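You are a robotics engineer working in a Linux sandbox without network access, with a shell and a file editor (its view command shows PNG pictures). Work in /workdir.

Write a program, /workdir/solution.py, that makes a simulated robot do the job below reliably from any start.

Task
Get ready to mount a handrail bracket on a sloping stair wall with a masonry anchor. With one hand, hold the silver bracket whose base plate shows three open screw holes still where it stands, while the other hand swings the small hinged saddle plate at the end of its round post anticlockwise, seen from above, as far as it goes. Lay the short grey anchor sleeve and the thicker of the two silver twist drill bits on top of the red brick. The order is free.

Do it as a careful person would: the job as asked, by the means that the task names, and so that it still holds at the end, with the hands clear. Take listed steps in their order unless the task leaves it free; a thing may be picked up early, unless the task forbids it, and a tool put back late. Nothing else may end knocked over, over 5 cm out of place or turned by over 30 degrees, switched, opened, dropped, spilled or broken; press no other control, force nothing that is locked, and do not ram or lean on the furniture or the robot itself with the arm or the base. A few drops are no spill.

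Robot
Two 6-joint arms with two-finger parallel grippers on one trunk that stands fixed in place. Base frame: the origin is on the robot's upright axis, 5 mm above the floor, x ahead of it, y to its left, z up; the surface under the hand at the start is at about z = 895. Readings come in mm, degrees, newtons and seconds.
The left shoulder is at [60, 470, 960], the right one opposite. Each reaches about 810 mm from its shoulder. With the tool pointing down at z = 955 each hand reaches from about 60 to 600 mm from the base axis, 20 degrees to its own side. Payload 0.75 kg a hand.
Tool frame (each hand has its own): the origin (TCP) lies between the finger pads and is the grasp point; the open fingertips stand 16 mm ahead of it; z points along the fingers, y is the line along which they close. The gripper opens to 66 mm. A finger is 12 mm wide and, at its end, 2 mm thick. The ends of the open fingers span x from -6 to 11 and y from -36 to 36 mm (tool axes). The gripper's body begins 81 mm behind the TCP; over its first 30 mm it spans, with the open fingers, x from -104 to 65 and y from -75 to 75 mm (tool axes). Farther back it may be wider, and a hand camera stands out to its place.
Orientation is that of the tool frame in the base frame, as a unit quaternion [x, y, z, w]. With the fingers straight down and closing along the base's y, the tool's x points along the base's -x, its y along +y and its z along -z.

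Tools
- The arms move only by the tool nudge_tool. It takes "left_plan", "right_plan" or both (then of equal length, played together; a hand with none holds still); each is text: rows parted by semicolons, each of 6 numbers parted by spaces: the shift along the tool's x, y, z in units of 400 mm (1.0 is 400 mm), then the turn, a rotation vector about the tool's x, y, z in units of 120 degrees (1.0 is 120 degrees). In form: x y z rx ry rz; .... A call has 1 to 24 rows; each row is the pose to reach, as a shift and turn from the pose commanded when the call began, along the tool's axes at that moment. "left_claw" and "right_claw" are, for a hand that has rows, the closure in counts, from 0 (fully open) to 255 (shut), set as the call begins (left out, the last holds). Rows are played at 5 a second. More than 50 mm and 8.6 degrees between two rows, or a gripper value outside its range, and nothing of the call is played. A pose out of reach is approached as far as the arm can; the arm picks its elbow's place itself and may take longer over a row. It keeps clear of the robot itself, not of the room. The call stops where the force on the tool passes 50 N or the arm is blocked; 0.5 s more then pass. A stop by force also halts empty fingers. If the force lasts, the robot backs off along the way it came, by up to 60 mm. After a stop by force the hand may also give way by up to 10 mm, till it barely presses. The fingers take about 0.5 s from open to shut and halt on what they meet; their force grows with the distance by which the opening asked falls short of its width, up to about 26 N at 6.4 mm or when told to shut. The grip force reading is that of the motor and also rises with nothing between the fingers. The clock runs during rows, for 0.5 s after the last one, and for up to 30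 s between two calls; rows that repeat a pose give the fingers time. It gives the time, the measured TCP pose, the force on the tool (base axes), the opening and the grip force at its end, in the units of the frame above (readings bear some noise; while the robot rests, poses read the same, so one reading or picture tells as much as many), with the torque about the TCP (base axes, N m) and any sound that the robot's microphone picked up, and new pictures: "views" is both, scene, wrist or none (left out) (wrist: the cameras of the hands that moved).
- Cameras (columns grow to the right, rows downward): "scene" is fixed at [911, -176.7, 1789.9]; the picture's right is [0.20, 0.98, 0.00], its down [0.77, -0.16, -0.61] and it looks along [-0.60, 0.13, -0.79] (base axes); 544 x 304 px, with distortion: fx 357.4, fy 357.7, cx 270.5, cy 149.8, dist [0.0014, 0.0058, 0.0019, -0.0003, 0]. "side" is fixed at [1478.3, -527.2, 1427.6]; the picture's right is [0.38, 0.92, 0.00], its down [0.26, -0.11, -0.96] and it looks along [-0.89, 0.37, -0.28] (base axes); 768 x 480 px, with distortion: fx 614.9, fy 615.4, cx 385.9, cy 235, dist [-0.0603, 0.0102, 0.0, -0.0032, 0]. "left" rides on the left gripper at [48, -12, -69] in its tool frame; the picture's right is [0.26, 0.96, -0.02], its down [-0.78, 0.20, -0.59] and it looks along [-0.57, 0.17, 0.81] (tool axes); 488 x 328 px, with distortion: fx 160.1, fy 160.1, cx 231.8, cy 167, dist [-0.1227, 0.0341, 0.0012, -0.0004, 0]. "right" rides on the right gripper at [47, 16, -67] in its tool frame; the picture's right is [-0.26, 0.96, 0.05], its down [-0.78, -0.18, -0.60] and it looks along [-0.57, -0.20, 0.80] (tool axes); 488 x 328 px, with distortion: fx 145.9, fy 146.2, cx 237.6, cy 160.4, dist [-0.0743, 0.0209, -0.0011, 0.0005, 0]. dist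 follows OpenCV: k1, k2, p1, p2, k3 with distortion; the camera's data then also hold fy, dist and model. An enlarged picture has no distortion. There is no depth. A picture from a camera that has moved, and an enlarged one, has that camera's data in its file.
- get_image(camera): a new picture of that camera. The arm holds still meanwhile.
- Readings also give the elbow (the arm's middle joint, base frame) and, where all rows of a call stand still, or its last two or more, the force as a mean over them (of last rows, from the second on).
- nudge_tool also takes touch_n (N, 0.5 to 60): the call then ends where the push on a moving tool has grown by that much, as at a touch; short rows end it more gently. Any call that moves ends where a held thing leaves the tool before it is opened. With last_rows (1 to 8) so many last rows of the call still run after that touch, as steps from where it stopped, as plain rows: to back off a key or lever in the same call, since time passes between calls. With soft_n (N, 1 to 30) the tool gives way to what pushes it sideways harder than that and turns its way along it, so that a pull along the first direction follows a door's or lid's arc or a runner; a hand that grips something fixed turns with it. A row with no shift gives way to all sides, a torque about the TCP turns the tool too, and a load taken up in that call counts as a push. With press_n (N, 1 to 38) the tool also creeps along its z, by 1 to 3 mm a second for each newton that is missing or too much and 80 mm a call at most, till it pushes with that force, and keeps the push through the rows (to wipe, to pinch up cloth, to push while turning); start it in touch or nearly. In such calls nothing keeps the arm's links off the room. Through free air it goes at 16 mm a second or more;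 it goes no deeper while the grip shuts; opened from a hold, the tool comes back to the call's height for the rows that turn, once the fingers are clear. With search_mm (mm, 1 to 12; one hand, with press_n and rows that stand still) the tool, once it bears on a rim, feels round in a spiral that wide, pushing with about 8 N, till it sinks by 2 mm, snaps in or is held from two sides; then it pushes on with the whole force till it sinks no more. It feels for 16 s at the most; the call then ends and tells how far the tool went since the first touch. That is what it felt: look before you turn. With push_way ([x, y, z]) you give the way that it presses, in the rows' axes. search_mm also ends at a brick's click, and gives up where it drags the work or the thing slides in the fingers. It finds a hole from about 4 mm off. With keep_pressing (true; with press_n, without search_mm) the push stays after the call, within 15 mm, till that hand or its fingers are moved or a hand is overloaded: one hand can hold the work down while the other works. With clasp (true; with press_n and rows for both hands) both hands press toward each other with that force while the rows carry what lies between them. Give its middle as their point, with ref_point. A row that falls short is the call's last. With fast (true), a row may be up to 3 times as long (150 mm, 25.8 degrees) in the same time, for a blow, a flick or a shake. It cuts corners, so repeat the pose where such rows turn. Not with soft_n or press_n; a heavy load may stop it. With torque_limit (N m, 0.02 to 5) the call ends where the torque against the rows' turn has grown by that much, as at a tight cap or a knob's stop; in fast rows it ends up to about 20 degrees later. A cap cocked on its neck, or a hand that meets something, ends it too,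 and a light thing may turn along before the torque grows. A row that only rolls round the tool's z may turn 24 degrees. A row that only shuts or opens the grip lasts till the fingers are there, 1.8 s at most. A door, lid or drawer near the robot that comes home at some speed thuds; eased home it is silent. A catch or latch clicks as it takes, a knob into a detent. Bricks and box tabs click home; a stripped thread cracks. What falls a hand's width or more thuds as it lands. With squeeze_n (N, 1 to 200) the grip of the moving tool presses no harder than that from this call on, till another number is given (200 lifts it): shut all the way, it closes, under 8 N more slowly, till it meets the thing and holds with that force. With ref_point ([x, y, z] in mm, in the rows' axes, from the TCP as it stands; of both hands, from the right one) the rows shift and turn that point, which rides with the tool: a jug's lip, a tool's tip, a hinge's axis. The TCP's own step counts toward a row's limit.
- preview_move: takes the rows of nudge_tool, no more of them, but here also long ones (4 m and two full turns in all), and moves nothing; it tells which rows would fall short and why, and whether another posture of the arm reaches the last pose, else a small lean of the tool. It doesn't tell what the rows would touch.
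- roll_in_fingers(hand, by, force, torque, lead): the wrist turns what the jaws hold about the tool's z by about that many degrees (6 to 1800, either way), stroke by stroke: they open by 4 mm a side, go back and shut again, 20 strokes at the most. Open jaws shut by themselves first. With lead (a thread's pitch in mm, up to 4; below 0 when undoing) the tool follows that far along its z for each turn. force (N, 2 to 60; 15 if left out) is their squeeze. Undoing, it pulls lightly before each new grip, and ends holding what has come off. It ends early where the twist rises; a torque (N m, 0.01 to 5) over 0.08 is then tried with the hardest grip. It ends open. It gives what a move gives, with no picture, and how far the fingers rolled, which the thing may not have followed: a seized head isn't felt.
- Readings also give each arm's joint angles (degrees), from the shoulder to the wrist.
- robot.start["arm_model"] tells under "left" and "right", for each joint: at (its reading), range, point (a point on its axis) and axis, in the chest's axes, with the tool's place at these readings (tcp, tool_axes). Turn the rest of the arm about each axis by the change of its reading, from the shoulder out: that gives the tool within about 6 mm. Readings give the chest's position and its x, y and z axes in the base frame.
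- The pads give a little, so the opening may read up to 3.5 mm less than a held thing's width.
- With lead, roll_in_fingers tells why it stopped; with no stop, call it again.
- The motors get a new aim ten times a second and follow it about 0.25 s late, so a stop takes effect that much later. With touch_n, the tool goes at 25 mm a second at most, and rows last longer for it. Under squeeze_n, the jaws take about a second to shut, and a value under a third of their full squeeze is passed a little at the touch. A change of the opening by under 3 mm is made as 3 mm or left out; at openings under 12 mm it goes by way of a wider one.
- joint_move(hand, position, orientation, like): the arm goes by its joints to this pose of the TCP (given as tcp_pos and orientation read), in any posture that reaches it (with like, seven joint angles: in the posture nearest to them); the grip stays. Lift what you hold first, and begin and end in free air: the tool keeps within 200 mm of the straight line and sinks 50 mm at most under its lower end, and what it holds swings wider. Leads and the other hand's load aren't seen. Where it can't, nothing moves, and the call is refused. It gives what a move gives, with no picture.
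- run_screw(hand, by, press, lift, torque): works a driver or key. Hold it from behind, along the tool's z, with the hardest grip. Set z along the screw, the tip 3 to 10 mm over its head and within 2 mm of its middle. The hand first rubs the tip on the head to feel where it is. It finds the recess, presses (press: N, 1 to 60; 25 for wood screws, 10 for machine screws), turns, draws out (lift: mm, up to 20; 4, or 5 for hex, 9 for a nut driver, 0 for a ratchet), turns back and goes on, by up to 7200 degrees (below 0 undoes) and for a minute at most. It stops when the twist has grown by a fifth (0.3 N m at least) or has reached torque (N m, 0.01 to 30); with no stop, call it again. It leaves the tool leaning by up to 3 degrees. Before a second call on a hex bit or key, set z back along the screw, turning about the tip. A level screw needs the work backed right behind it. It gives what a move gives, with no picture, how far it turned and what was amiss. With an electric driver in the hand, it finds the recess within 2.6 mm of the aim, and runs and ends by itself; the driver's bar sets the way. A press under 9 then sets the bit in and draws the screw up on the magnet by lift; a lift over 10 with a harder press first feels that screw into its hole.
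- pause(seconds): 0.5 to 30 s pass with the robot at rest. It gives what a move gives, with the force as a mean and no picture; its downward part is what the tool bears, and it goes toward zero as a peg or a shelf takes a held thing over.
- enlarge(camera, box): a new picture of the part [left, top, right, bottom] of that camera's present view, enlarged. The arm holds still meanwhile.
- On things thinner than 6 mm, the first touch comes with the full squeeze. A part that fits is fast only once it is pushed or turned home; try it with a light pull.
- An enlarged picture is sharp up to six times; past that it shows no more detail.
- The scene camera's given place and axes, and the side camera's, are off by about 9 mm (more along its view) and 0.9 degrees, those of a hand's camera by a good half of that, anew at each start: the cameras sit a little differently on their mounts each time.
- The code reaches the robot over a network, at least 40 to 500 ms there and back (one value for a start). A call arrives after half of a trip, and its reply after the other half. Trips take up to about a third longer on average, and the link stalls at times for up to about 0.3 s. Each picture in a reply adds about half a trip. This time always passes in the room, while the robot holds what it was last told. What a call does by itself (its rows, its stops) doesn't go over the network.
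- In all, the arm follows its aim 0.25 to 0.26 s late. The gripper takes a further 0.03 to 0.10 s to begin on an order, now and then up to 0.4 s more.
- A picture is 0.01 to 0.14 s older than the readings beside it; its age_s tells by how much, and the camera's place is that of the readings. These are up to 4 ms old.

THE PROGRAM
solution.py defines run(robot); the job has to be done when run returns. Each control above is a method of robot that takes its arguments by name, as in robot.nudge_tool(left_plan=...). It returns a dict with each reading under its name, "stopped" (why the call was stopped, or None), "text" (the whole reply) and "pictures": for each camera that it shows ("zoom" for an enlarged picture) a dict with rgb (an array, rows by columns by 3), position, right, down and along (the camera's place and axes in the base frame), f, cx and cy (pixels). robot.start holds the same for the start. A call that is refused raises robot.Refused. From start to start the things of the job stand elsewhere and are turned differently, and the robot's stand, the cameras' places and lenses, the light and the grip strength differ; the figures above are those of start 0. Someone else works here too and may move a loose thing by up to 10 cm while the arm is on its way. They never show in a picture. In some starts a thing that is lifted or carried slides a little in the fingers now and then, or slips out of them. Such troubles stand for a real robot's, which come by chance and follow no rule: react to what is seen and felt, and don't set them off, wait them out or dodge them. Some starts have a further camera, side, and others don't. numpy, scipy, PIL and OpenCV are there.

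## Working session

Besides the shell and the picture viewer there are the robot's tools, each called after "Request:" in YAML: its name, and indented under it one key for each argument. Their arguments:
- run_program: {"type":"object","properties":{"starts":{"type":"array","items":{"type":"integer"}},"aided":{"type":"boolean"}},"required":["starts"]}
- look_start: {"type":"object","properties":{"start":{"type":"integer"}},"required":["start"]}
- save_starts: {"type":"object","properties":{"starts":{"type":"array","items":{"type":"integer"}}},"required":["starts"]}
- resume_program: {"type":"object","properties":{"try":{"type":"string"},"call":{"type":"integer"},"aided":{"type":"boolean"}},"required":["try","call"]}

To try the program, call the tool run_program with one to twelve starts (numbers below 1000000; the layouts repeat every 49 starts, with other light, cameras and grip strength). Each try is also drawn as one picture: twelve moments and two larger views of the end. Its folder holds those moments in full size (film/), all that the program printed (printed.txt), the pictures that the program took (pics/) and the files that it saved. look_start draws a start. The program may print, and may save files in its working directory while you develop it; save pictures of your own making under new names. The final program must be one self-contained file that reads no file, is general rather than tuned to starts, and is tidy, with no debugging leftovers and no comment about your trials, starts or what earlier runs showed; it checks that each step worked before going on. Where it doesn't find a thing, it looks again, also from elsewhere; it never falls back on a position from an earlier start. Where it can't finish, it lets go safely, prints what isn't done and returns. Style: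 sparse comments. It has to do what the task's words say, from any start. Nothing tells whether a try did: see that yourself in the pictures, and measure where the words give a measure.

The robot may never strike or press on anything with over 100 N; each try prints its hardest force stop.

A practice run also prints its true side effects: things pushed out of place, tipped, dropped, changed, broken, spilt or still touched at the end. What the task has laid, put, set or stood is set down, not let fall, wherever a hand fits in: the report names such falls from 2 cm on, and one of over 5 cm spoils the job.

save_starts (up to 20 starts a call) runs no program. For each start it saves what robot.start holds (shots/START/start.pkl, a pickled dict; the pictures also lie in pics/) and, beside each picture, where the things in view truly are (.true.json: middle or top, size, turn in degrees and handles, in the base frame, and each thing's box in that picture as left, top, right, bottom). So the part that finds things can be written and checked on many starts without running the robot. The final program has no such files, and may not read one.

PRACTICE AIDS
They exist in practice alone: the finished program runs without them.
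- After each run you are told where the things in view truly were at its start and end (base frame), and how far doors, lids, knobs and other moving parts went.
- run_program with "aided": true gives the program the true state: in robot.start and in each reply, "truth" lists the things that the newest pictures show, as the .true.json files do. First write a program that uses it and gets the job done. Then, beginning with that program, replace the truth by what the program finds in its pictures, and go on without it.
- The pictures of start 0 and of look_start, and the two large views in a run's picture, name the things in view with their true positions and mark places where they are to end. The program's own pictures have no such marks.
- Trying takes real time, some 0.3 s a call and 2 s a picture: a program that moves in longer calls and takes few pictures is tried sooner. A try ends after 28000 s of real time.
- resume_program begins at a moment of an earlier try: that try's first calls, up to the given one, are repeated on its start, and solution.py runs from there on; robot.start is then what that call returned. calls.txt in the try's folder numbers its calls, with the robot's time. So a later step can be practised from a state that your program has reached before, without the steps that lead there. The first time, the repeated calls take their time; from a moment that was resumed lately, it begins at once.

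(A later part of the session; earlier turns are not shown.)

```bash
cd /workdir && cat p3_arm.py p1_geo.py
```

```text
# The robot

class Linkage:
    """Waist, shoulder, elbow and a spherical wrist, for either arm in the right arm's signs."""
    used = [0, 1, 3, 4, 5, 6]
    straightest = 34
    flip = 80

    def __init__(self, start, side):
        model = start['arm_model'][side]
        mirror = np.sign(model['axis'][0][2])
        self.signs = np.array([mirror, 1, 1, mirror, 1, mirror])
        self.low, self.high = np.sort(np.array(model['range'])[self.used] * self.signs[:, None], axis=1).T
        self.low[2] = self.straightest
        at = np.array(model['at'])[self.used] * self.signs
        shoulder, elbow, wrist = (np.array(model['point'][i]) for i in (1, 3, 5))
        self.shoulder = shoulder + start['chest position']
        self.upper, self.fore, self.hand = size(elbow - shoulder), size(wrist - elbow), size(model['tcp'] - wrist)
        self.crank = heading((about_z(-at[0]) @ (elbow - shoulder))[[2, 0]]) - at[1]

    def forward(self, q):
        waist = about_z(q[0])
        fore = waist @ about_y(q[1] + q[2])
        axes = fore @ about_z(q[3]) @ about_y(q[4]) @ about_z(q[5])
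        elbow = self.shoulder + self.upper * (waist @ about_y(q[1] + self.crank))[:, 2]
        return Pose(elbow + self.fore * fore[:, 2] + self.hand * axes[:, 2], axes)

    def inverse(self, pose):
        wrist = pose(-self.hand * Z) - self.shoulder
        cosine = (wrist @ wrist - self.upper ** 2 - self.fore ** 2) / (2 * self.upper * self.fore)
        if abs(cosine) >= 1:
            return None
        bend = np.arccos(cosine)
        upper = heading([wrist[2], size(wrist[:2])]) - heading([self.upper + self.fore * cosine, self.fore * np.sin(bend)])
        q = [heading(wrist), upper - self.crank, np.degrees(bend) + self.crank]
        m = (about_z(q[0]) @ about_y(q[1] + q[2])).T @ pose.axes
        q = np.array(q + [heading(m[:2, 2]), heading([m[2, 2], size(m[:2, 2])]), heading([-m[2, 0], m[2, 1]])])
        return q if ((q >= self.low) & (q <= self.high)).all() else None

    def eased(self, pose):
        """The pose, leant about the fingertips towards the shoulder if that brings it within reach."""
        axis = unit(np.cross(self.shoulder - pose(TIP), pose.axes[:, 2]))
        for angle in range(22):
            leant = Pose.putting(TIP, pose(TIP), turn(angle * axis) @ pose.axes)
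            q = self.inverse(leant)
            if q is not None and q[2] > self.straightest + 3:
                return leant
        return pose

    def strain(self, *poses):
        """A cost that grows towards the joints' ends and the straight wrist; infinite out of reach or if the wrist flips."""
        joints = []
        for pose in poses:
            q = self.inverse(pose)
            if q is None or joints and np.abs(q - joints[-1]).max() > self.flip:
                return np.inf
            joints.append(q)
        q = np.array(joints)
        room = np.c_[np.minimum(q - self.low, self.high - q) - 5, q[:, 4] - 15, (115 - np.abs(q[:, 3])) / 2]
        return np.inf if room.min() < 0 else float((np.maximum(1 - room / 18, 0) ** 2).sum(1).max())

    def jacobian(self, q, point):
        here = self.forward(q)
        steps = [self.forward(q + d) for d in 0.01 * np.eye(6)]
        return np.column_stack([np.r_[s(point) - here(point), turn_of(s.axes @ here.axes.T)] for s in steps]) / 0.01


@dataclass
class Load:
    """The openings between which a thing is held, and the one that lets it go."""
    thinnest: float
    thickest: float
    loose: float


class Arm:
    # How far a joint's aim must swing over before the joint follows a reversal.
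    play = np.array([0.22, 1.85, 0.55, 0.2, 0.3, 0.15])

    def __init__(self, cell, side):
        self.cell, self.side = cell, side
        self.linkage = Linkage(cell.robot.start, side)
        picture = cell.robot.start['pictures'][side]
        self.camera = View(picture)
        self.mount = self.pose.inverse() @ Pose(self.camera.eye, self.camera.axes)
        self.lens_error, self.lens_score, self.load = np.zeros(3), FINGERTIPS.least_score, None
        self.reset_aim()

    def reading(self, name):
        return self.cell.readings[f'{self.side}_{name}']

    @property
    def pose(self):
        return Pose(self.reading('tcp_pos'), Rotation.from_quat(self.reading('orientation')).as_matrix())

    @property
    def joints(self):
        return np.array(self.reading('joint angles'))[self.linkage.used] * self.linkage.signs

    @property
    def opening(self):
        return self.reading('gripper_width')

    def reset_aim(self):
        self.aim, self.way = self.joints, np.zeros(6)

    def rows(self, aims):
        origin = self.linkage.forward(self.aim).inverse()
        steps = [origin @ self.linkage.forward(q) for q in aims]
        return ';'.join(' '.join(f'{v:.6f}' for v in np.r_[s.place / 400, turn_of(s.axes) / 120]) for s in steps)

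    def send(self, aims, **options):
        for first in range(0, len(aims), 24):
            self.cell.play({self: aims[first:first + 24]}, **options)

    def turn_joints(self, changes):
        """Play a row for each change of the joints, taking up their play where they reverse."""
        aims = [self.aim]
        for change in changes:
            way = np.where(np.abs(change) > 0.05, np.sign(change), self.way)
            aims.append(aims[-1] + change + self.play * (way - self.way) / 2)
            self.way = way
        self.send(aims[1:])

    def path(self, start, goal, pace):
        """Joint angles along the fingertips' straight way between two poses, or None."""
        first, last = self.linkage.inverse(start), self.linkage.inverse(self.linkage.eased(goal))
        if last is None:
            return None
        first = self.joints if first is None else first
        rows = int(max(size(goal(TIP) - start(TIP)) / pace, size((last - first)[3:]) / 5.5)) + 1
        path = [first]
        for share in np.arange(1, rows + 1) / rows:
            axes = self.linkage.forward(first + share * (last - first)).axes
            q = self.linkage.inverse(Pose.putting(TIP, start(TIP) + share * (goal(TIP) - start(TIP)), axes))
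            if q is None or np.abs(q - path[-1]).max() > 25:
                return None
            path.append(q)

    def go(self, goal, pace=25.0, aloft=False):
        path = self.path(self.pose, goal, pace)
        if path is None or not aloft and np.ptp(path, axis=0).max() > self.linkage.flip:
            raise Trouble(f'the {self.side} arm has no way to its goal')
        self.turn_joints(np.vstack([np.diff(path, axis=0), np.zeros(6)]))

    def swing_to(self, goal):
        """Go by the joints, which also works from a stretched or odd posture."""
        joints = self.linkage.inverse(goal)
        like = np.insert(joints * self.linkage.signs, 2, 0)
        reply = self.cell.robot.joint_move(hand=self.side, position=goal.place.tolist(), like=like.tolist(),
                                           orientation=Rotation.from_matrix(goal.axes).as_quat().tolist())
        self.cell.readings.update(reply)
        self.reset_aim()
        if reply['stopped']:
            raise Trouble(f"a move fell short: {reply['stopped']}")
        self.aim = joints

    def edge(self, shift, axes, point=TIP):
        """One small step of a point of the hand; the other joints spare the stiff shoulder a reversal."""
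        jacobian = self.linkage.jacobian(self.joints, point)
        twist = turn_of(axes @ self.pose.axes.T)
        weights = np.array([1, 1, 1, 0.6, 0.6, 0.6])
        wanted = np.r_[shift, twist * min(1, 3 / max(size(twist), 1e-6))] * weights
        for free in (np.ones(6), np.array([1, 0, 1, 1, 1, 1])):
            j = jacobian * weights[:, None] * free
            change = np.linalg.solve(j.T @ j + 0.03 * np.eye(6), j.T @ wanted)
            if change[1] * self.way[1] >= 0 or abs(change[1]) > 1.2:
                break
        self.turn_joints([change / max(np.abs(change).max() / 5, 1)])

    def bear_down(self):
        """Make the joints' friction resist any lifting."""
        self.turn_joints([np.array([0, 0.25, 0.1, 0, 0, 0])])

    def lift(self, height):
        """Rise by the shoulder alone; it starts late, and the other joints would drag the fingertips meanwhile."""
        top = self.pose(TIP)[2] + height
        for _ in range(16):
            if self.pose(TIP)[2] < top:
                self.turn_joints([np.array([0, -0.5, 0, 0, 0, 0])])

    def near(self, goal, point, tolerance):
        twist = size(turn_of(goal.axes @ self.pose.axes.T))
        return size(goal(point) - self.pose(point)) < tolerance and twist < 2 + tolerance / 4

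    def settle(self, goal, point=TIP, tolerance=1.2):
        goal = self.linkage.eased(goal)
        for _ in range(5):
            if self.near(goal, point, tolerance):
                return
            if self.near(goal, point, 11):
                self.edge(0.85 * (goal(point) - self.pose(point)), goal.axes, point)
            else:
                self.go(goal, 12)

    def grip(self, opening, rows=2, **options):
        claw = int(round(255 * (1 - opening / FULL_OPENING)))
        self.send([self.aim] * rows, **{f'{self.side}_claw': claw}, **options)

    def clasp(self, load):
        self.load = load
        self.grip(0, squeeze_n=26)
        self.check_hold()

    @property
    def holds(self):
        return self.load is not None and self.load.thinnest < self.opening < self.load.thickest

    def check_hold(self):
        if not self.holds:
            raise Trouble(f'the {self.side} hand has no proper hold, at {self.opening:.0f} mm')

    def release(self):
        if self.load:
            load, self.load = self.load, None
            self.grip(load.loose)

    def touch_down(self, goal):
        """Lower the fingertips over their goal until they lag by more than friction has made them, and ease off."""
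        goal = self.linkage.eased(goal)
        aims, lag, sunk = [], 0.0, 0.0
        while (height := (self.pose(TIP) - goal(TIP))[2]) > -24:
            if lag > (6.3 if height < 18 else 16):
                return self.send([aims[-3]])
            aims.append(self.aim)
            self.edge((goal(TIP) - self.pose(TIP)) * [0.6, 0.6, 0] * (sunk > 1) - 2.5 * Z, goal.axes if sunk > 1 else self.pose.axes)
            sunk = height - (self.pose(TIP) - goal(TIP))[2]
            lag = max((min(lag, 0) if sunk > 1 else lag) + 2.5 - max(sunk, 0), -6)
        raise Trouble('the hand met no surface')

    def set_down(self, goal):
        self.settle(goal.moved(30 * Z), tolerance=5)
        self.touch_down(goal)
        self.release()

    def view(self, points, detail, blockers=()):
        whole, lens = copy(self.camera), self.pose @ self.mount
        shift = self.pose.axes @ self.lens_error
        whole.eye, whole.axes = lens.place + shift, lens.axes
        picture = self.cell.enlarged(self.side, whole, points, detail)
        return picture and View(picture, shift, [(self.pose, fingers(round(self.opening)), 1), *blockers], self.camera.cast)

    def calibrate(self):
        """Find the camera's true place on the hand from the open fingertips; tells whether they showed clearly."""
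        tips = self.pose(FINGERTIPS.outline(None, 0)[0])
        view = self.view(np.vstack([around(tip, 14, 14) for tip in tips]), 0)
        view.blockers = []
        seen = FINGERTIPS.locate(view, self.pose)
        if seen.score > self.lens_score:
            self.lens_error, self.lens_score = self.lens_error - self.pose.local(seen.pose.place), seen.score
        return seen.score > 0.75


class Cell:
    """The robot with its latest readings and its cameras."""

    def __init__(self, robot):
        self.robot = robot
        self.readings = dict(robot.start)
        self.arms = [Arm(self, side) for side in ('left', 'right')]
        self.scene = View(robot.start['pictures']['scene'])
        self.scene_error = np.zeros(3)

    def other(self, arm):
        return self.arms[arm is self.arms[0]]

    def play(self, aims, **options):
        """Play each arm's joint aims as rows, together."""
        reply = self.robot.nudge_tool(**{f'{arm.side}_plan': arm.rows(rows) for arm, rows in aims.items()}, **options)
        self.readings.update(reply)
        for arm, rows in aims.items():
            arm.aim = rows[-1]
        if reply['stopped'] or 'out of reach' in reply['text']:
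            for arm in aims:
                arm.reset_aim()
            raise Trouble(f"a move fell short: {reply['stopped'] or 'out of reach'}")

    def enlarged(self, name, whole, points, detail):
        """A picture of these points with about detail pixels a mm, joined from tiles; None if they are out of view."""
        pixels = whole.project(points)
        low, high = np.maximum(pixels.min(0), 0), np.minimum(pixels.max(0), whole.shape)
        if (high - low).min() < 8:
            return None
        zoom = min(detail / whole.scale(points.mean(0)), 6)
        counts = np.ceil((high - low) * zoom / whole.shape - 0.15).clip(1).astype(int)
        step = (high - low) / counts
        tiles = []
        for index in np.array(list(np.ndindex(*counts))):
            box = np.r_[low + step * index - 3, low + step * (index + 1) + 3].clip(0, np.tile(whole.shape, 2))
            tiles.append(self.robot.enlarge(camera=name, box=[int(v) for v in box])['pictures']['zoom'])
        return stitched(tiles)

    def view(self, points, detail, blockers):
        picture = self.enlarged('scene', self.scene, points - self.scene_error, detail)
        hands = [(arm.pose, hand_solids(arm.opening), 5) for arm in self.arms]
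        return picture and View(picture, self.scene_error, hands + blockers, self.scene.cast)


def stitched(tiles):
    """One picture from overlapping tiles, blended since each has an exposure of its own."""
    if len(tiles) == 1:
        return tiles[0]
    focal = tiles[0]['f']
    frames = [(np.array([[0, 0], t['rgb'].shape[1::-1]]) - [t['cx'], t['cy']]) * focal / t['f'] for t in tiles]
    low, high = np.vstack(frames).min(0), np.vstack(frames).max(0)
    total = 30 * np.append(np.median([tile['rgb'][::9, ::9] for tile in tiles], axis=(0, 1, 2)), 1).astype(np.float32)
    for tile, frame in zip(tiles, frames):
        rows, columns = (np.minimum(np.arange(n), np.arange(n)[::-1]) for n in tile['rgb'].shape[:2])
        weight = np.minimum.outer(rows, columns)[..., None].astype(np.float32) ** 2
        place = np.column_stack([np.eye(2) * focal / tile['f'], frame[0] - low])
        total = total + cv2.warpAffine(np.dstack([tile['rgb'] * weight, weight]), place, (high - low).astype(int))
    return dict(tiles[0], rgb=total[..., :3] / total[..., 3:], cx=-low[0], cy=-low[1])


def around(centre, radius, height=0.0):
    """Points on a level ring, and on its copies above and below."""
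    ring = arc(centre, radius * X, radius * Y, np.arange(0, 360, 30))[0]
    return np.vstack([ring - height * Z, ring + height * Z])


"""Swing the handrail bracket's saddle to its stop, then lay the anchor sleeve and the thick bit on the brick.

Lengths are in mm, angles in degrees. Things are found by fitting their outlines to the edges in a picture.
"""
from collections import Counter
from contextlib import suppress
from copy import copy
from dataclasses import dataclass, replace
from functools import lru_cache
from itertools import chain, product

import cv2
import numpy as np
from scipy.spatial import ConvexHull
from scipy.spatial.transform import Rotation

X, Y, Z = np.eye(3)


class Trouble(Exception):
    pass


class Hopeless(Trouble):
    pass


# Geometry

def turn(vector):
    return Rotation.from_rotvec(vector, degrees=True).as_matrix()


def turn_of(matrix):
    return Rotation.from_matrix(matrix).as_rotvec(degrees=True)


def about_z(angle):
    c, s = np.cos(np.radians(angle)), np.sin(np.radians(angle))
    return np.array([[c, -s, 0], [s, c, 0], [0, 0, 1]])


def about_y(angle):
    c, s = np.cos(np.radians(angle)), np.sin(np.radians(angle))
    return np.array([[c, 0, s], [0, 1, 0], [-s, 0, c]])


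def heading(v):
    return np.degrees(np.arctan2(v[1], v[0]))


def size(v):
    return float(np.linalg.norm(v))


def unit(v):
    return v / np.maximum(np.linalg.norm(v, axis=-1, keepdims=True), 1e-9)


class Pose:
    def __init__(self, place=(0, 0, 0), axes=np.eye(3)):
        self.place, self.axes = np.array(place, float), axes

    @staticmethod
    def putting(point, place, axes):
        """The pose with these axes that has its own point at place."""
        return Pose(place - axes @ point, axes)

    def __call__(self, points):
        return np.asarray(points) @ self.axes.T + self.place

    def __matmul__(self, other):
        return Pose(self(other.place), self.axes @ other.axes)

    def local(self, points):
        return (points - self.place) @ self.axes

    def inverse(self):
        return Pose(-self.place @ self.axes, self.axes.T)

    def moved(self, shift):
        return Pose(self.place + shift, self.axes)

    def swung(self, angle):
        return Pose(self.place, about_z(angle) @ self.axes)

    def level(self):
        return Pose(self.place, about_z(heading(self.axes[:, 0])))


class Solid:
    """The convex hull of some corners."""

    def __init__(self, corners):
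        self.corners = np.array(corners, float)
        hull = ConvexHull(self.corners)
        self.planes = np.unique(hull.equations.round(5), axis=0)
        blends = np.array([b for b in product(range(5), repeat=3) if sum(b) == 4]) / 4
        self.skin = np.unique((blends @ self.corners[hull.simplices]).reshape(-1, 3).round(1), axis=0)

    def heights(self, points):
        return points @ self.planes[:, :3].T + self.planes[:, 3]

    def gap(self, points):
        return self.heights(points).max(-1).min()

    def hides(self, points, eye, margin=0.0):
        start = self.heights(points) - margin
        rise = self.heights(eye) - margin - start
        crossing = -start / np.where(rise == 0, 1e-9, rise)
        entry = np.where(rise < 0, crossing, 0).max(-1)
        leave = np.where(rise >= 0, crossing, 1).min(-1)
        return np.maximum(entry, 0) < np.minimum(leave, 1)


def box(xs, ys, zs):
    return Solid(list(product(xs, ys, zs)))


def line(a, b, count):
    a, b = np.array(a, float), np.array(b, float)
    return a + np.outer((np.arange(count) + 0.5) / count, b - a), np.tile(unit(b - a), (count, 1))


def arc(centre, first, second, angles):
    c, s = np.cos(np.radians(angles))[:, None], np.sin(np.radians(angles))[:, None]
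    return centre + c * first + s * second, unit(c * second - s * first)


def join(curves):
    """Points, tangents and part names of (name, curve) pairs."""
    return (np.vstack([c[0] for _, c in curves]), np.vstack([c[1] for _, c in curves]),
            np.concatenate([[name] * len(c[0]) for name, c in curves]))


# The hand, in its tool frame

FULL_OPENING = 66.0
TIP = np.array([3.2, 0, 16])
LENS = np.array([49, 0, -67])
DOWN = np.diag([1.0, -1, -1])
HAND_BODY = [box((-38, 38), (-76, 76), (-118, -81)), box((-45, 45), (-45, 45), (-235, -118)),
             box((-110, -38), (-30, 30), (-155, -94)), box((30, 68), (-32, 32), (-105, -55))]


@lru_cache(maxsize=None)
def fingers(opening):
    sections = [(16, (-1.8, 8.2), (0, 1.2)), (-36, (-20, 19), (4.5, 24)), (-81, (-20, 19), (4.5, 24))]
    return [Solid([(x, s * (opening / 2 + y), z) for z, xs, ys in sections for x in xs for y in ys])
            for s in (-1, 1)]


def hand_solids(opening):
    return fingers(round(opening)) + HAND_BODY


def skin_of(solids):
    return np.vstack([solid.skin for solid in solids])


def clearance(pose, solids, other_pose, others):
    theirs = pose.local(other_pose(skin_of(others)))
    ours = other_pose.local(pose(skin_of(solids)))
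    return min([solid.gap(theirs) for solid in solids] + [other.gap(ours) for other in others])
```

```bash
cd /workdir && sed -n 1,300p p2_see.py
```

```text
# Pictures

class View:
    def __init__(self, picture, shift=0.0, blockers=(), cast=1):
        self.rgb = (picture['rgb'] / cast).astype(np.float32)
        self.eye = np.array(picture['position']) + shift
        self.axes = np.column_stack([picture['right'], picture['down'], picture['along']])
        self.focal = picture['f']
        self.centre = np.array([picture['cx'], picture['cy']])
        self.bend = picture.get('dist', [0, 0])[:2]
        self.shape = np.array(self.rgb.shape[1::-1])
        self.blockers = list(blockers)
        grey = self.rgb.mean(2)
        white = np.maximum(np.median(self.rgb[grey >= np.percentile(grey, 75)], axis=0), 40)
        self.cast = white / white.mean()
        self.paint(grey * 200 / white.mean())

    def paint(self, grey):
        self.grey = blurred(grey.astype(np.float32), 0.8)
        self.slope = np.dstack([cv2.Sobel(self.grey, -1, 1, 0), cv2.Sobel(self.grey, -1, 0, 1)]) / 8
        self.plain = morphed((np.abs(self.slope).sum(2) < 3).astype(np.uint8), cv2.MORPH_ERODE, 41)
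        self.fields = {}

    def repainted(self, grey):
        other = copy(self)
        other.paint(grey)
        return other

    def project(self, points):
        local = (points - self.eye) @ self.axes
        flat = local[..., :2] / np.maximum(local[..., 2:], 1.0)
        if any(self.bend):
            r2 = np.minimum((flat ** 2).sum(-1, keepdims=True), 4)
            flat = flat * (1 + self.bend[0] * r2 + self.bend[1] * r2 ** 2)
        return flat * self.focal + self.centre

    def on_level(self, pixels, height):
        rays = np.dstack([(pixels - self.centre) / self.focal, np.ones(pixels.shape[:2])]) @ self.axes.T
        return self.eye + rays * (height - self.eye[2]) / np.minimum(rays[..., 2:], -0.01)

    def scale(self, point):
        return self.focal / max((point - self.eye) @ self.axes[:, 2], 30)

    def normals(self, points, tangents):
        along = unit(self.project(points + 0.1 * tangents) - self.project(points))
        return along[:, ::-1] * [-1, 1]

    def shows(self, points):
        pixels = self.project(points)
        shown = ((pixels > 1) & (pixels < self.shape - 2)).all(-1)
        for pose, solids, margin in self.blockers:
            local, eye = pose.local(points), pose.local(self.eye)
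            for solid in solids:
                shown &= ~solid.hides(local, eye, margin)
        return shown

    def field(self, blur):
        """Edge directions as doubled angles, of length near 1 where an edge is clear."""
        step = max(round(3 * np.log2(blur)), -1)
        if step not in self.fields:
            blur = 2 ** (step / 3)
            gx, gy = cv2.split(self.slope)
            a, b, energy = (blurred(m, blur) for m in (gx * gx - gy * gy, 2 * gx * gy, gx * gx + gy * gy))
            self.fields[step] = np.dstack([a, b]) / (energy + 9 / max(blur, 1) ** 0.5)[..., None]
        return self.fields[step]

    def agreement(self, points, tangents, shifts, blur):
        """How well an edge runs along each outline point, for each shift of the outline: -1 to 1."""
        nx, ny = self.normals(points, tangents).T
        seen = sample(self.field(blur * self.scale(points.mean(0))), self.project(points + shifts[:, None]))
        return seen[..., 0] * (nx * nx - ny * ny) + seen[..., 1] * 2 * nx * ny

    def snap(self, points, tangents, reach):
        """The nearest strong edge across each outline point: pixels, normals and weights."""
        reach = max(reach * self.scale(points.mean(0)), 2)
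        pixels, normals = self.project(points), self.normals(points, tangents)
        steps = np.linspace(-reach, reach, 41)
        slope = sample(self.slope, pixels[:, None] + normals[:, None] * steps[:, None])
        across = np.abs((slope * normals[:, None]).sum(-1))
        strength = np.maximum(3 * across - 2 * np.linalg.norm(slope, axis=-1), 0)
        peaks = np.zeros_like(strength)
        peaks[:, 1:-1] = strength[:, 1:-1] * (across[:, 1:-1] >= np.maximum(across[:, 2:], across[:, :-2]))
        best = (np.sqrt(peaks) * np.exp(-0.6 * (steps / reach) ** 2)).argmax(1)
        weights = np.clip(peaks[np.arange(len(best)), best] / 4 - 0.25, 0, 1)
        return pixels + normals * steps[best, None], normals, weights


def sample(image, pixels):
    pixels = np.clip(pixels, -10, 10000).astype(np.float32)
    parts = np.array_split(pixels, len(pixels) // 30000 + 1)
    return np.concatenate([cv2.remap(image, part, None, cv2.INTER_LINEAR) for part in parts])


def blurred(image, radius):
    return cv2.GaussianBlur(image, (0, 0), radius)


def morphed(image, operation, diameter):
    return cv2.morphologyEx(image, operation, cv2.getStructuringElement(cv2.MORPH_ELLIPSE, (diameter, diameter)))


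def ramp(value, none, full):
    return np.clip((value - none) / (full - none), 0, 1)


def redness(rgb):
    r, g, b = cv2.split(blurred(rgb, 1))
    return ramp((r - np.maximum(g, b)) / (r + 15), 0.14, 0.28)


@dataclass
class Sighting:
    pose: Pose
    angle: float = 0.0
    score: float = 0.0
    on_red: bool = False
    roomiest: float = 0.0


def best(sightings):
    return max(sightings, key=lambda sighting: sighting.score)


class Shape:
    """A thing whose outline can be found in a view. Its origin is on the surface under its middle."""
    name = ''
    middle = np.zeros(3)
    radius = 0.0
    solids = ()
    bulky = True
    symmetry = 360
    grain = 3.0
    detail = 1.0
    tries = 4
    least_score = 0.5

    def outline(self, eye, angle):
        raise NotImplementedError

    def bent(self, points, parts, angle):
        return points

    def hinged(self, view, sighting):
        return sighting

    def likeness(self, view, sighting):
        return 1.0

    def shown_outline(self, view, sighting):
        points, tangents, parts = self.outline(sighting.pose.local(view.eye), sighting.angle)
        shown = view.shows(sighting.pose(points))
        return points[shown], tangents[shown], parts[shown], shown.mean()

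    def proposals(self, view, guess, reach, swing, rises):
        cells = int(np.ceil(reach * 5 / size(guess.pose.place - view.eye)))
        half = reach / cells
        ticks = np.linspace(-half, half, int(2 * half / self.grain) + 2)
        shifts = np.array(list(product(ticks, ticks, rises)))
        swing = min(swing, self.symmetry / 2)
        yaws = np.linspace(-swing, swing, 2 * int(np.radians(swing) * self.radius / self.grain / 1.6 + 0.5) + 1)
        found = []
        centres = (2 * np.arange(cells) + 1) * half - reach
        for dx, dy in product(centres, centres):
            centre = guess.pose.moved([dx, dy, 0])
            likely = shifts[self.likely(view, centre(self.middle) + shifts)]
            found += [self.best_shifted(view, replace(guess, pose=centre.swung(yaw)), likely) for yaw in yaws if len(likely)]
        kept = []
        ends = np.array([X, -X]) * self.radius
        for one in sorted(found, key=lambda s: -s.score):
            if all(size(one.pose(ends) - other.pose(ends)) > 4 * self.grain for other in kept):
                kept.append(one)
            if len(kept) == self.tries * min(cells, 3):
                break
        return kept

    def likely(self, view, middles):
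        pixels = view.project(middles)
        return ((pixels > -50) & (pixels < view.shape + 50)).all(1) & (sample(view.plain, pixels[:, None])[:, 0] < 1)

    def best_shifted(self, view, sighting, shifts):
        scores = self.rough_scores(view, sighting, shifts)
        return replace(sighting, pose=sighting.pose.moved(shifts[scores.argmax()]), score=scores.max())

    def rough_scores(self, view, sighting, shifts):
        pose = sighting.pose
        points, tangents, _ = self.outline(pose.local(view.eye), sighting.angle)
        return view.agreement(pose(points[::2]), tangents[::2] @ pose.axes.T, shifts, 0.45 * self.grain).mean(1)

    def refine(self, view, sighting, prior, spread):
        """Gauss-Newton fit of pose and angle; spread tells how far each may be from the prior."""
        for reach in np.array([2, 1.3, 0.8, 0.5, 0.4]) * self.grain:
            points, tangents, parts, _ = self.shown_outline(view, sighting)
            if len(points) < 16:
                return replace(sighting, score=0.0)
            pose = sighting.pose
            scale = view.scale(pose(self.middle))
            pixels, normals, weights = view.snap(pose(points), tangents @ pose.axes.T, reach)
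            noise = (0.3 * scale + 0.4) * np.sqrt(len(points) / 30)
            offset = np.r_[pose(self.middle) - prior.pose(self.middle), turn_of(pose.axes @ prior.pose.axes.T),
                           sighting.angle - prior.angle]

            def changed(x):
                return Pose.putting(self.middle, pose(self.middle) + x[:3], turn(x[3:6]) @ pose.axes)

            def misses(x):
                return ((view.project(changed(x)(self.bent(points, parts, x[6]))) - pixels) * normals).sum(1)

            x = np.zeros(7)
            miss = misses(x)
            slopes = np.column_stack([misses(d) - miss for d in 0.1 * np.eye(7)]) / 0.1
            firm = 1 / np.square(spread)
            for _ in range(6):
                trust = weights / (1 + ((miss + slopes @ x) / max(0.3 * reach * scale, 0.7)) ** 2) / noise ** 2
                x = -np.linalg.solve((slopes.T * trust) @ slopes + np.diag(firm), slopes.T @ (trust * miss) + firm * offset)
            sighting = Sighting(changed(x), sighting.angle + x[6])
        return self.judged(view, sighting)

    def agreement(self, view, sighting):
        points, tangents, parts, share = self.shown_outline(view, sighting)
        if len(points) < 16:
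            return np.zeros(len(points)), parts, 0.0
        pose = sighting.pose
        return view.agreement(pose(points), tangents @ pose.axes.T, np.zeros((1, 3)), 0.15 * self.grain)[0], parts, share

    def judged(self, view, sighting):
        agreement, _, share = self.agreement(view, sighting)
        return replace(sighting, score=share and agreement.mean() * self.likeness(view, sighting) * min(1, share / 0.5))

    def confirms(self, view, sighting):
        return sighting.score > self.least_score

    def find(self, view, guess, reach, swing, height):
        """The best sighting within reach and swing of the guess, given the doubt in its height."""
        def fit(start):
            prior = replace(start, pose=start.pose.moved((guess.pose.place - start.pose.place) * Z))
            fitted = self.refine(view, start, prior, np.array([100, 100, height, 3, 3, 400, 30]))
            return replace(fitted, score=fitted.score * (1 - 0.1 * size(fitted.pose.place - guess.pose.place) / max(reach, 60)))

        rises = height * np.arange(-2, 3) if height > 5 else (0,)
        seen = best([fit(fit(one)) for one in [guess] + self.proposals(view, guess, reach, swing, rises)])
        gaze = unit(seen.pose(self.middle) - view.eye)
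        nudges = np.vstack([view.axes.T[:2], 2 * gaze, 4 * gaze]) * self.grain
        for _ in range(3):
            start = best([seen, fit(self.hinged(view, seen))])
            seen = best([start] + [fit(replace(start, pose=start.pose.moved(nudge))) for nudge in (*nudges, *-nudges)])
            if seen.score < start.score + 0.01:
                break
        return seen


class Fingertips(Shape):
    name = 'fingertips'
    middle = TIP
    radius = 45
    grain = 1.2

    def outline(self, eye, angle):
        curves = []
        for s in (-1, 1):
            edges = [((7.2, 0, 16), (-0.8, 0, 16), 8), ((-2.15, 0.09, 15), (-9.5, 2, -6), 14),
                     ((8.4, 1.45, 15), (11.8, 8.95, -2), 14)]
            for a, b, count in edges:
                a, b = ((np.array(p) + Y * FULL_OPENING / 2) * [1, s, 1] for p in (a, b))
                curves.append(('finger', line(a, b, count)))
        return join(curves)

    def contrasts(self, view, tool, shifts):
        """How much lighter it is just outside the outline than just inside, for each shift: 0 to 1."""
        points, tangents, _ = self.outline(None, 0)
        pixels, normals = view.project(tool(points) + shifts[:, None]), view.normals(tool(points), tangents @ tool.axes.T)
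        cores = tool(np.sign(points) * [0, FULL_OPENING / 2 + 4, 0])
        outward = np.sign(((view.project(tool(points)) - view.project(cores)) * normals).sum(1, keepdims=True))
        step = 1.2 * view.scale(tool(TIP)) * outward * normals
        return ramp(sample(view.grey, pixels + step) / (sample(view.grey, pixels - step) + 5), 1, 1.5).mean(1)

    def rough_scores(self, view, sighting, shifts):
        return super().rough_scores(view, sighting, shifts) + self.contrasts(view, sighting.pose, shifts)

    def likeness(self, view, sighting):
        return self.contrasts(view, sighting.pose, np.zeros((1, 3)))[0]

    def locate(self, view, tool):
        """The hand's pose as its own camera sees it."""
        across, along = np.arange(-14, 14.1, 1.0), np.arange(-30, 30.1, 2.0)
        shifts = np.array(list(product(across, across, along))) @ view.axes.T
        guess = self.best_shifted(view, Sighting(tool), shifts)
        return self.refine(view, guess, guess, np.array([50, 50, 50, 0.01, 0.01, 0.01, 1]))


class Bracket(Shape):
    """x runs along the post to the saddle; the angle is the saddle's, anticlockwise."""
    name = 'bracket'
    middle = np.array([10.0, 0, 40])
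    radius = 70
    pivot = np.array([61.0, 0, 66])
    rail = np.array([25.3, 0, 0])
    stop = 40.0
    post = Solid([(x, 8 * np.cos(a), 66 + 8 * np.sin(a)) for x in (-18, 55) for a in np.arange(12) * np.pi / 6])
    upright = box((-17, 6), (-6, 6), (6, 60))
    plate = box((-55, 20.3), (-23.6, 23.6), (0, 6.4))
```

```bash
cd /workdir && sed -n 300,570p p2_see.py; cat dev.py; cat build.sh
```

```text
    plate = box((-55, 20.3), (-23.6, 23.6), (0, 6.4))
    hinge = box((55, 65), (-5, 5), (59, 73))
    solids = [post, upright, plate, box((55, 78), (-17, 17), (51, 81))]

    def __init__(self, holder=None):
        self.holder, self.least_score = holder, 0.33 if holder else 0.5

    def saddle(self, angle):
        return Pose(self.pivot, about_z(angle))

    def bent(self, points, parts, angle):
        return np.where((parts == 'saddle')[:, None], self.saddle(angle)(points - self.pivot), points)

    def hinged(self, view, sighting):
        return best([self.judged(view, replace(sighting, angle=angle)) for angle in np.linspace(-self.stop, self.stop, 17)])

    def outline(self, eye, angle):
        saddle = self.saddle(angle)
        curves = [('saddle', (saddle(points), tangents @ saddle.axes.T)) for points, tangents in self.saddle_edges()]
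        curves += [('post', edge) for edge in self.post_edges(eye)] + [('plate', edge) for edge in self.plate_edges(eye)]
        curves += [('hole', arc(np.array([x, y, 6.2]), 6.1 * X, 6.1 * Y, np.arange(0, 360, 36)))
                   for x, y in ((7.7, 16.2), (7.7, -16.2), (-43.5, 0))]
        points, tangents, parts = join(curves)
        shown = ~self.hides(points, eye, saddle)
        return points[shown], tangents[shown], parts[shown]

    def saddle_edges(self):
        yield line((-4.3, -4, 7.3), (-4.3, 4, 7.3), 4)
        for s in (-1, 1):
            yield line((-3.8, s * 4.5, 7.3), (3, s * 4.5, 7.3), 4)
            for radius in (19.8, 22.3):
                rim = self.rail - radius * about_y(s * 41)[:, 0]
                yield line(rim - 12.5 * Y, rim + 12.5 * Y, 10)
                yield arc(self.rail + s * 13 * Y, -radius * X, radius * Z, np.linspace(-37, 37, 8))

    def post_edges(self, eye):
        across = (eye - self.pivot) * [0, 1, 1]
        front, flank, ahead = 7.9 * unit(across), 7.9 * np.cross(unit(across), X), 7.9 / max(size(across), 9)
        for s in (-1, 1):
            rim = self.pivot * Z + ahead * front + s * np.sqrt(1 - ahead ** 2) * flank
            yield line(rim - 17 * X, rim + 54 * X, 20)
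        for x in (-17.8, 49.4, 54.8):
            yield arc(self.pivot * Z + x * X, front, flank, np.linspace(-65, 65, 6))

    @staticmethod
    def plate_edges(eye):
        for s in (-1, 1):
            z = 6.2 * (s * eye[1] < 23.4)
            yield line((-50, s * 23.4, z), (15.3, s * 23.4, z), 16)
        for x, far in ((-55.2, eye[0] > -55.2), (20.4, eye[0] < 20.4)):
            yield line((x, -18.6, 6.2 * far), (x, 18.6, 6.2 * far), 12)

    def hides(self, points, eye, saddle):
        lifted = points + 1.5 * unit(eye - points)
        hidden = np.any([solid.hides(lifted, eye, -0.7) for solid in (self.post, self.upright, self.hinge)], axis=0)
        ray = saddle.local(lifted[:, None] + unit(eye - points)[:, None] * np.arange(0, 130, 1.5)[:, None]) - self.rail
        x, y, z = np.moveaxis(ray, -1, 0)
        hidden |= ((np.abs(np.hypot(x, z) - 21.05) < 1.15) & (np.abs(y) < 12.9) & (np.abs(z) < -0.86 * x)).any(1)
        for solid in hand_solids(14) if self.holder else ():
            hidden |= solid.hides(self.holder.local(points), self.holder.local(eye), 2)
        return hidden

    def confirms(self, view, sighting):
        """Only the bare bracket shows its screw holes."""
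        agreement, parts, _ = self.agreement(view, sighting)
        return super().confirms(view, sighting) and agreement[parts == 'hole'].sum() > 0.25 * max(sum(parts == 'hole'), 8)


class Brick(Shape):
    name = 'brick'
    height = 65.0
    middle = np.array([0, 0, 40.0])
    radius = 125
    solids = [box((-107, 107), (-51, 51), (0, height))]
    symmetry = 180
    grain = 6.0
    detail = 0.5

    def outline(self, eye, angle):
        half = np.array([106.5, 50, self.height / 2])
        centre = half * Z
        curves = []
        for k, a, b in product(range(3), (-1, 1), (-1, 1)):
            along, first, second = np.roll(np.eye(3), -k, 0) * [[1], [a], [b]]
            facing = [(eye - centre - n * half) @ n > 0 for n in (first, second)]
            if facing[0] != facing[1]:
                middle, reach = centre + (first + second) * half, along * (half - 4)
                curves.append(('edge', line(middle - reach, middle + reach, int(half[k] / 3.5))))
        return join(curves)

    def likely(self, view, middles):
        return (sample(view.grey, view.project(middles[:, None]))[:, 0] > 100) | ~view.shows(middles)

    def rough_scores(self, view, sighting, shifts):
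        points = sighting.pose(self.outline(sighting.pose.local(view.eye), 0)[0][::2])
        inner = points + 0.15 * (points.mean(0) - points)
        filled = sample(view.grey, view.project(inner + shifts[:, None])).mean(1) / 200
        return super().rough_scores(view, sighting, shifts) + 0.5 * filled

    def likeness(self, view, sighting):
        top = sighting.pose(list(product(np.linspace(-95, 95, 12), np.linspace(-40, 40, 6), [self.height])))
        top = top[view.shows(top)]
        if len(top) < 10:
            return 0.0
        return min(1, sample(view.grey, view.project(top)[None]).mean() / 170)

    def find(self, view, *args):
        return super().find(view.repainted(200 * redness(view.rgb)), *args)

    def adjusted(self, view, guess):
        """A close view shows few of its edges, so it may only shift a good guess a little."""
        view = view.repainted(200 * redness(view.rgb))
        starts = [replace(guess, pose=guess.pose @ Pose([0, y, z])) for y in (0, -14, 14) for z in (0, -10, 10)]
        fits = [self.refine(view, start, guess, np.array([6, 12, 6, 2, 2, 5, 1])) for start in starts]
        return best([replace(fit, score=fit.score - (size(fit.pose(self.middle) - guess.pose(self.middle)) / 55) ** 2) for fit in fits])


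class Chart:
    """A view redrawn to scale on a level plane, with the patches of fine streaks that bare metal shows."""
    pitch = 0.4

    def __init__(self, view, centre, radius):
        self.eye, self.corner = view.eye, centre - [radius, radius, 0]
        ticks = self.pitch * np.arange(5 * int(2 * radius / self.pitch / 5))
        grid = self.corner + np.dstack(np.meshgrid(ticks, ticks, 0))
        pixels = view.project(grid)
        shown = view.shows(grid[2::5, 2::5]).repeat(5, 0).repeat(5, 1)
        self.shown = morphed(shown.astype(np.uint8), cv2.MORPH_ERODE, 7)
        self.rgb = sample(view.rgb, pixels)
        self.grey = np.log(sample(view.grey, pixels) + 30)
        self.red = redness(self.rgb)
        self.gleams = morphed(self.grey, cv2.MORPH_TOPHAT, 9)
        self.amid_red = morphed((self.red > 0.5).astype(np.uint8), cv2.MORPH_BLACKHAT, 35).astype(np.float32)
        contrasts = (morphed(self.grey, cv2.MORPH_CLOSE, n) - morphed(self.grey, cv2.MORPH_OPEN, n) for n in (9, 15))
        self.streaks = [np.maximum(contrast * (1 - self.red), 0.3 * self.amid_red) * self.shown for contrast in contrasts]

    def at(self, image, points):
        return sample(image, (points - self.corner)[..., :2] / self.pitch)

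    def patches(self, least, most):
        for streaks, level in product(self.streaks, np.geomspace(0.025, 0.25, 7)):
            mask = morphed(morphed((streaks > level).astype(np.uint8), cv2.MORPH_CLOSE, 5), cv2.MORPH_OPEN, 7)
            _, labels, stats, _ = cv2.connectedComponentsWithStats(mask)
            for label, (x, y, width, height, count) in enumerate(stats):
                if label and least < count * self.pitch ** 2 < most:
                    rows, columns = np.nonzero(labels[y:y + height, x:x + width] == label)
                    yield self.corner + self.pitch * np.column_stack([columns + x, rows + y, 0 * rows])

    def strips(self, length, width):
        """The straight strips that make up the patches; things that touch share a patch."""
        normals = arc(0 * X, X, Y, np.arange(0, 180, 3))[0]
        for patch in self.patches(0.4 * length * width, 2 * length * width + 1500):
            rest = np.ones(len(patch), bool)
            while rest.sum() * self.pitch ** 2 > 0.35 * length * width:
                offsets = (patch - patch.mean(0)) @ normals.T
                offsets -= offsets.min() - 10
                counts = [np.bincount(row.astype(int), minlength=int(offsets.max()) + 10) for row in offsets[rest][::3].T]
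                votes = cv2.GaussianBlur(np.float32(counts), (21, 1), width / 3)
                angle, offset = np.unravel_index(votes.argmax(), votes.shape)
                inside = np.abs(offsets[:, angle] - offset - 0.5) < width / 2 + 1.5
                rest &= ~inside
                yield patch[inside]


class Rod:
    """A round thing of grey metal that lies along x. Its origin is on the surface under its middle."""
    bulky = False
    symmetry = 180
    detail = 2.8
    least_score = 0.25

    def __init__(self, name, length, width, taper):
        self.name, self.length, self.width, self.taper = name, length, width, taper
        self.middle, self.radius = Z * width / 2, length / 2
        self.core, self.flanks = np.linspace(-0.3, 0.3, 9) * width, np.array([-1, 1]) * (width / 2 + 5)
        self.solids = [box((-length / 2, length / 2), (-width / 2, width / 2), (0, width))]

    def measured(self, chart, strip, height):
        """A strip as a sighting of this rod, scored by its length, its width and its look."""
        def probe(image, xs, ys):
            return chart.at(image, frame(np.dstack(np.meshgrid(xs, ys * slant, 0))))

        frame = Pose(strip.mean(0), about_z(heading(np.linalg.eigh(np.cov(strip[:, :2].T))[1][:, 1])))
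        eye, along = frame.local(chart.eye), frame.local(strip)[:, 0]
        slant = np.hypot(1, eye[1] / eye[2])
        ends = np.array([along.min(), along.max()])
        beyond = ends[:, None] + np.outer([-1, 1], [2.5, 4, 5.5])
        ends += [1, -1] * (0.5 + 0.4 * (self.width - self.taper) * np.abs(eye[0] - ends) / eye[2])
        excess = np.ptp(ends) / self.length - 1
        if abs(excess) > 0.55:
            return Sighting(frame)

        xs, ys = np.arange(ends[0] + 2, ends[1] - 2, chart.pitch), np.arange(-10, 10, chart.pitch)
        on_red = probe(chart.red, xs, self.flanks).mean() > 0.55
        band = self.band(chart, probe, xs, ys, on_red) + 1e-6
        frame = frame.moved(frame.axes[:, 1] * np.average(ys, weights=band) * slant)

        free = np.array([probe(chart.shown, stretch, self.core).all() for stretch in beyond])
        if free.all() or excess > 0:
            doubt = np.hypot(height / eye[2], 0.02 + 0.8 / self.length) * (1 + on_red)
            middle, length_fit = ends.mean(), np.exp(-(excess / doubt) ** 2 / 10)
        else:
            middle = (ends + [self.radius, -self.radius])[free.argmax()]
            length_fit = 0.5 * free.any() * ramp(excess, -0.6, -0.2)
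        width_fit = ramp(abs(band.sum() * chart.pitch - self.width - 0.4 + 1.2 * on_red) - self.taper, 2.8, 1.6)
        strength = np.median(probe(chart.streaks[1], xs, self.core)) + 1e-6
        runs_on = max(probe(chart.streaks[1], stretch, self.core).mean(0).min() for stretch in beyond) / strength
        look = 1 if on_red else self.look(chart, probe, xs, strength)
        score = length_fit * width_fit * ramp(runs_on, 0.4, 0.15) * look
        return Sighting(Pose(frame(middle * X) - self.middle, frame.axes), score=score, on_red=on_red)

    @staticmethod
    def band(chart, probe, xs, ys, on_red):
        """Where the metal is across a strip; unlike its shadow, it varies lengthwise."""
        if on_red:
            return ramp(probe(chart.amid_red, xs, ys).mean(1), 0.3, 0.5)
        changes = np.abs(np.gradient(probe(chart.grey, xs, ys), axis=1)) * probe(chart.shown, xs, ys)
        changes = np.minimum(changes, np.percentile(changes, 95)).mean(1)
        return ramp((changes - changes.min()) / (np.ptp(changes) + 1e-6), 0.3, 0.55)

    def look(self, chart, probe, xs, strength):
        """How much a strip looks like grey, gleaming metal on the plain, light bench: 0 to 1."""
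        rim = np.linspace(xs[0] - 9, xs[-1] + 9, 30)
        clear = (probe(chart.shown, rim, self.flanks) > 0) & (probe(chart.red, rim, self.flanks) < 0.2)
        if clear.mean() < 0.3:
            return 0.0
        clutter = np.percentile(probe(chart.streaks[0], rim, self.flanks)[clear], 70) / strength
        dark, light = np.percentile(probe(chart.grey, rim, self.flanks)[clear], [22, 85])
        crosswise, lengthwise = np.abs(np.gradient(probe(chart.grey, xs, np.arange(-7, 8) * chart.pitch))).mean((1, 2))
        grain = crosswise / (lengthwise + 1e-6)
        colour = probe(chart.rgb, xs, self.core).mean((0, 1)) + 1
        gleam = np.percentile(probe(chart.gleams, xs, self.core).max(0), 60)
        shade = probe(chart.grey, xs, self.core).mean() - light
        return np.prod([ramp(grain, 1.5, 2.6), ramp(grain, 11, 8), ramp(strength, 0.05, 0.1), ramp(gleam, 0.02, 0.045),
                        ramp(np.ptp(colour) / colour.mean(), 0.34, 0.22), ramp(shade, -0.6, -0.4),
                        ramp(clutter, 0.25, 0.12), ramp(light - dark, 0.45, 0.25), ramp(np.exp(light) - 30, 115, 155)])

    def find(self, view, guess, reach, swing, height):
        chart = Chart(view, guess.pose(self.middle), reach + self.radius + 25)
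        found = [self.measured(chart, strip, max(height, 9)) for strip in chart.strips(self.length, self.width)]
        yaws = [(heading(one.pose.axes[:, 0] @ guess.pose.axes) + 90) % 180 - 90 for one in found]
        found = [one for one, yaw in zip(found, yaws) if abs(yaw) < swing + 8 and one.score > 0]
        if not found:
            return replace(guess, score=0.0)
        lead = best(found)
        alike = [one for one in found if one.score > 0.8 * lead.score and size(one.pose.place - lead.pose.place) < 12]
        way = sum(one.pose.axes[:, 0] * np.sign(one.pose.axes[:, 0] @ lead.pose.axes[:, 0]) for one in alike)
        way = way if way @ guess.pose.axes[:, 0] >= 0 else -way
        pose = Pose(np.median([one.pose.place for one in alike], axis=0), about_z(heading(way)))
        return replace(lead, pose=pose, roomiest=self.roomiest(chart, pose))

    def roomiest(self, chart, pose):
        """The place near the middle where the least other metal lies in the fingers' way."""
        def clutter(x):
            beside = np.meshgrid(x + np.arange(-14, 15), np.outer([-1, 1], self.width / 2 + np.arange(6, 17)), 0)
            return (chart.at(chart.streaks[0], pose(np.dstack(beside))) > 0.12).mean() + abs(x) / 2000

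        return min(range(-6, 7, 2), key=clutter)

    def confirms(self, view, sighting):
        return sighting.score > 0.55


FINGERTIPS, BRACKET, BRICK = Fingertips(), Bracket(), Brick()
SLEEVE, BIT = Rod('anchor sleeve', 38, 9.8, 2), Rod('thick drill bit', 102, 8, 0)



# ---- dev hooks
import pickle as _pk, time as _time
_T, _LOG, _PIC = {}, [], {}
_NAMES = {'bracket': 'bare handrail bracket', 'brick': 'brick', 'anchor sleeve': 'lead anchor', 'thick drill bit': 'thick masonry bit'}


def _true(name):
    t = _T.get(_NAMES.get(name))
    if not t:
        return None
    if name == 'bracket':
        A = about_z(t['yaw'] + 90)
        s = _T['bracket saddle']
        return Sighting(Pose(np.array(s['pivot']) - A @ BRACKET.pivot, A), s['now'])
    if name == 'brick':
        return Sighting(Pose(t['centre'][:2] + [t['foot_top_z'][0]], about_z(t['yaw'])))
    return Sighting(Pose(np.array(t['centre']) - 4.3 * Z, about_z(t['yaw'] + 90)))


class _Spy:
    def __init__(self, robot):
        self._r, self.start, self.Refused, self.n = robot, robot.start, robot.Refused, 0
        _T.update({t['name']: t for t in robot.start.get('truth') or []})

    def __getattr__(self, name):
        def call(**kw):
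            r = getattr(self._r, name)(**kw)
            self.n += 1
            _T.update({t['name']: t for t in r.get('truth') or []})
            _LOG.append(('call', self.n, name, kw, {k: v for k, v in r.items() if k not in ('pictures', 'text')},
                         [l for l in r['text'].split('\n') if 'reach' in l or 'sound' in l.lower() or 'stop' in l.lower()]))
            return r
        return call


_view_init, _find, _rfind, _run = View.__init__, Shape.find, Rod.find, run


def _init(self, picture, shift=0.0, blockers=(), cast=1):
    _view_init(self, picture, shift, blockers, cast)
    self.source = (dict(picture, cast=cast), shift)


def _keep(view):
    picture, shift = view.source
    return (dict(picture, rgb=cv2.imencode('.png', np.round(picture['rgb']).astype(np.uint8))[1]), shift,
            [(p.place, p.axes, [s.corners for s in ss], m) for p, ss, m in view.blockers])


def _plain(s):
    return s and (s.pose.place, s.pose.axes, s.angle, s.score)


def _logged_find(self, view, guess, *a, **k):
    t0 = _time.time()
    seen = (_find if self.bulky else _rfind)(self, view, guess, *a, **k)
    true = _true(self.name)
    _LOG.append(('find', _SPY.n, self.name, _keep(view), _plain(guess), a, k, _plain(seen), _plain(true), _T.get(_NAMES.get(self.name))))
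    ref = true or guess
    yaw = (heading(seen.pose.axes[:, 0]) - heading(ref.pose.axes[:, 0]) + self.symmetry / 2) % self.symmetry - self.symmetry / 2
    _say('%3d %-7s s%.2f d%s y%.0f a%.0f/%.0f %.1fs' % (_SPY.n, self.name[-7:], seen.score, np.round(seen.pose.place - ref.pose.place).astype(int), yaw, seen.angle, ref.angle, _time.time() - t0))
    return seen


_OUT = []
_print = print


def _say(*a):
    _OUT.append(' '.join(str(x) for x in a))


def print(*a):
    _say(*a)
    if _LOUD:
        _print(*a)


def run(robot):
    global _SPY
    _SPY = _Spy(robot)
    View.__init__, Shape.find, Rod.find = _init, _logged_find, _logged_find
    _LOG.append(('start', {k: v for k, v in robot.start.items() if k != 'pictures'}))
    try:
        _run(_SPY)
    finally:
        _pk.dump(_LOG, open('log.pkl', 'wb'))
        open('dev.txt', 'w').write('\n'.join(_OUT) + '\n')
_LOUD = True


#!/bin/sh
cd /workdir
cat p1_geo.py p2_see.py p3_arm.py p4_plan.py p5_job.py > core.py
cat core.py "$@" > solution.py
python3 -c "import solution"
```

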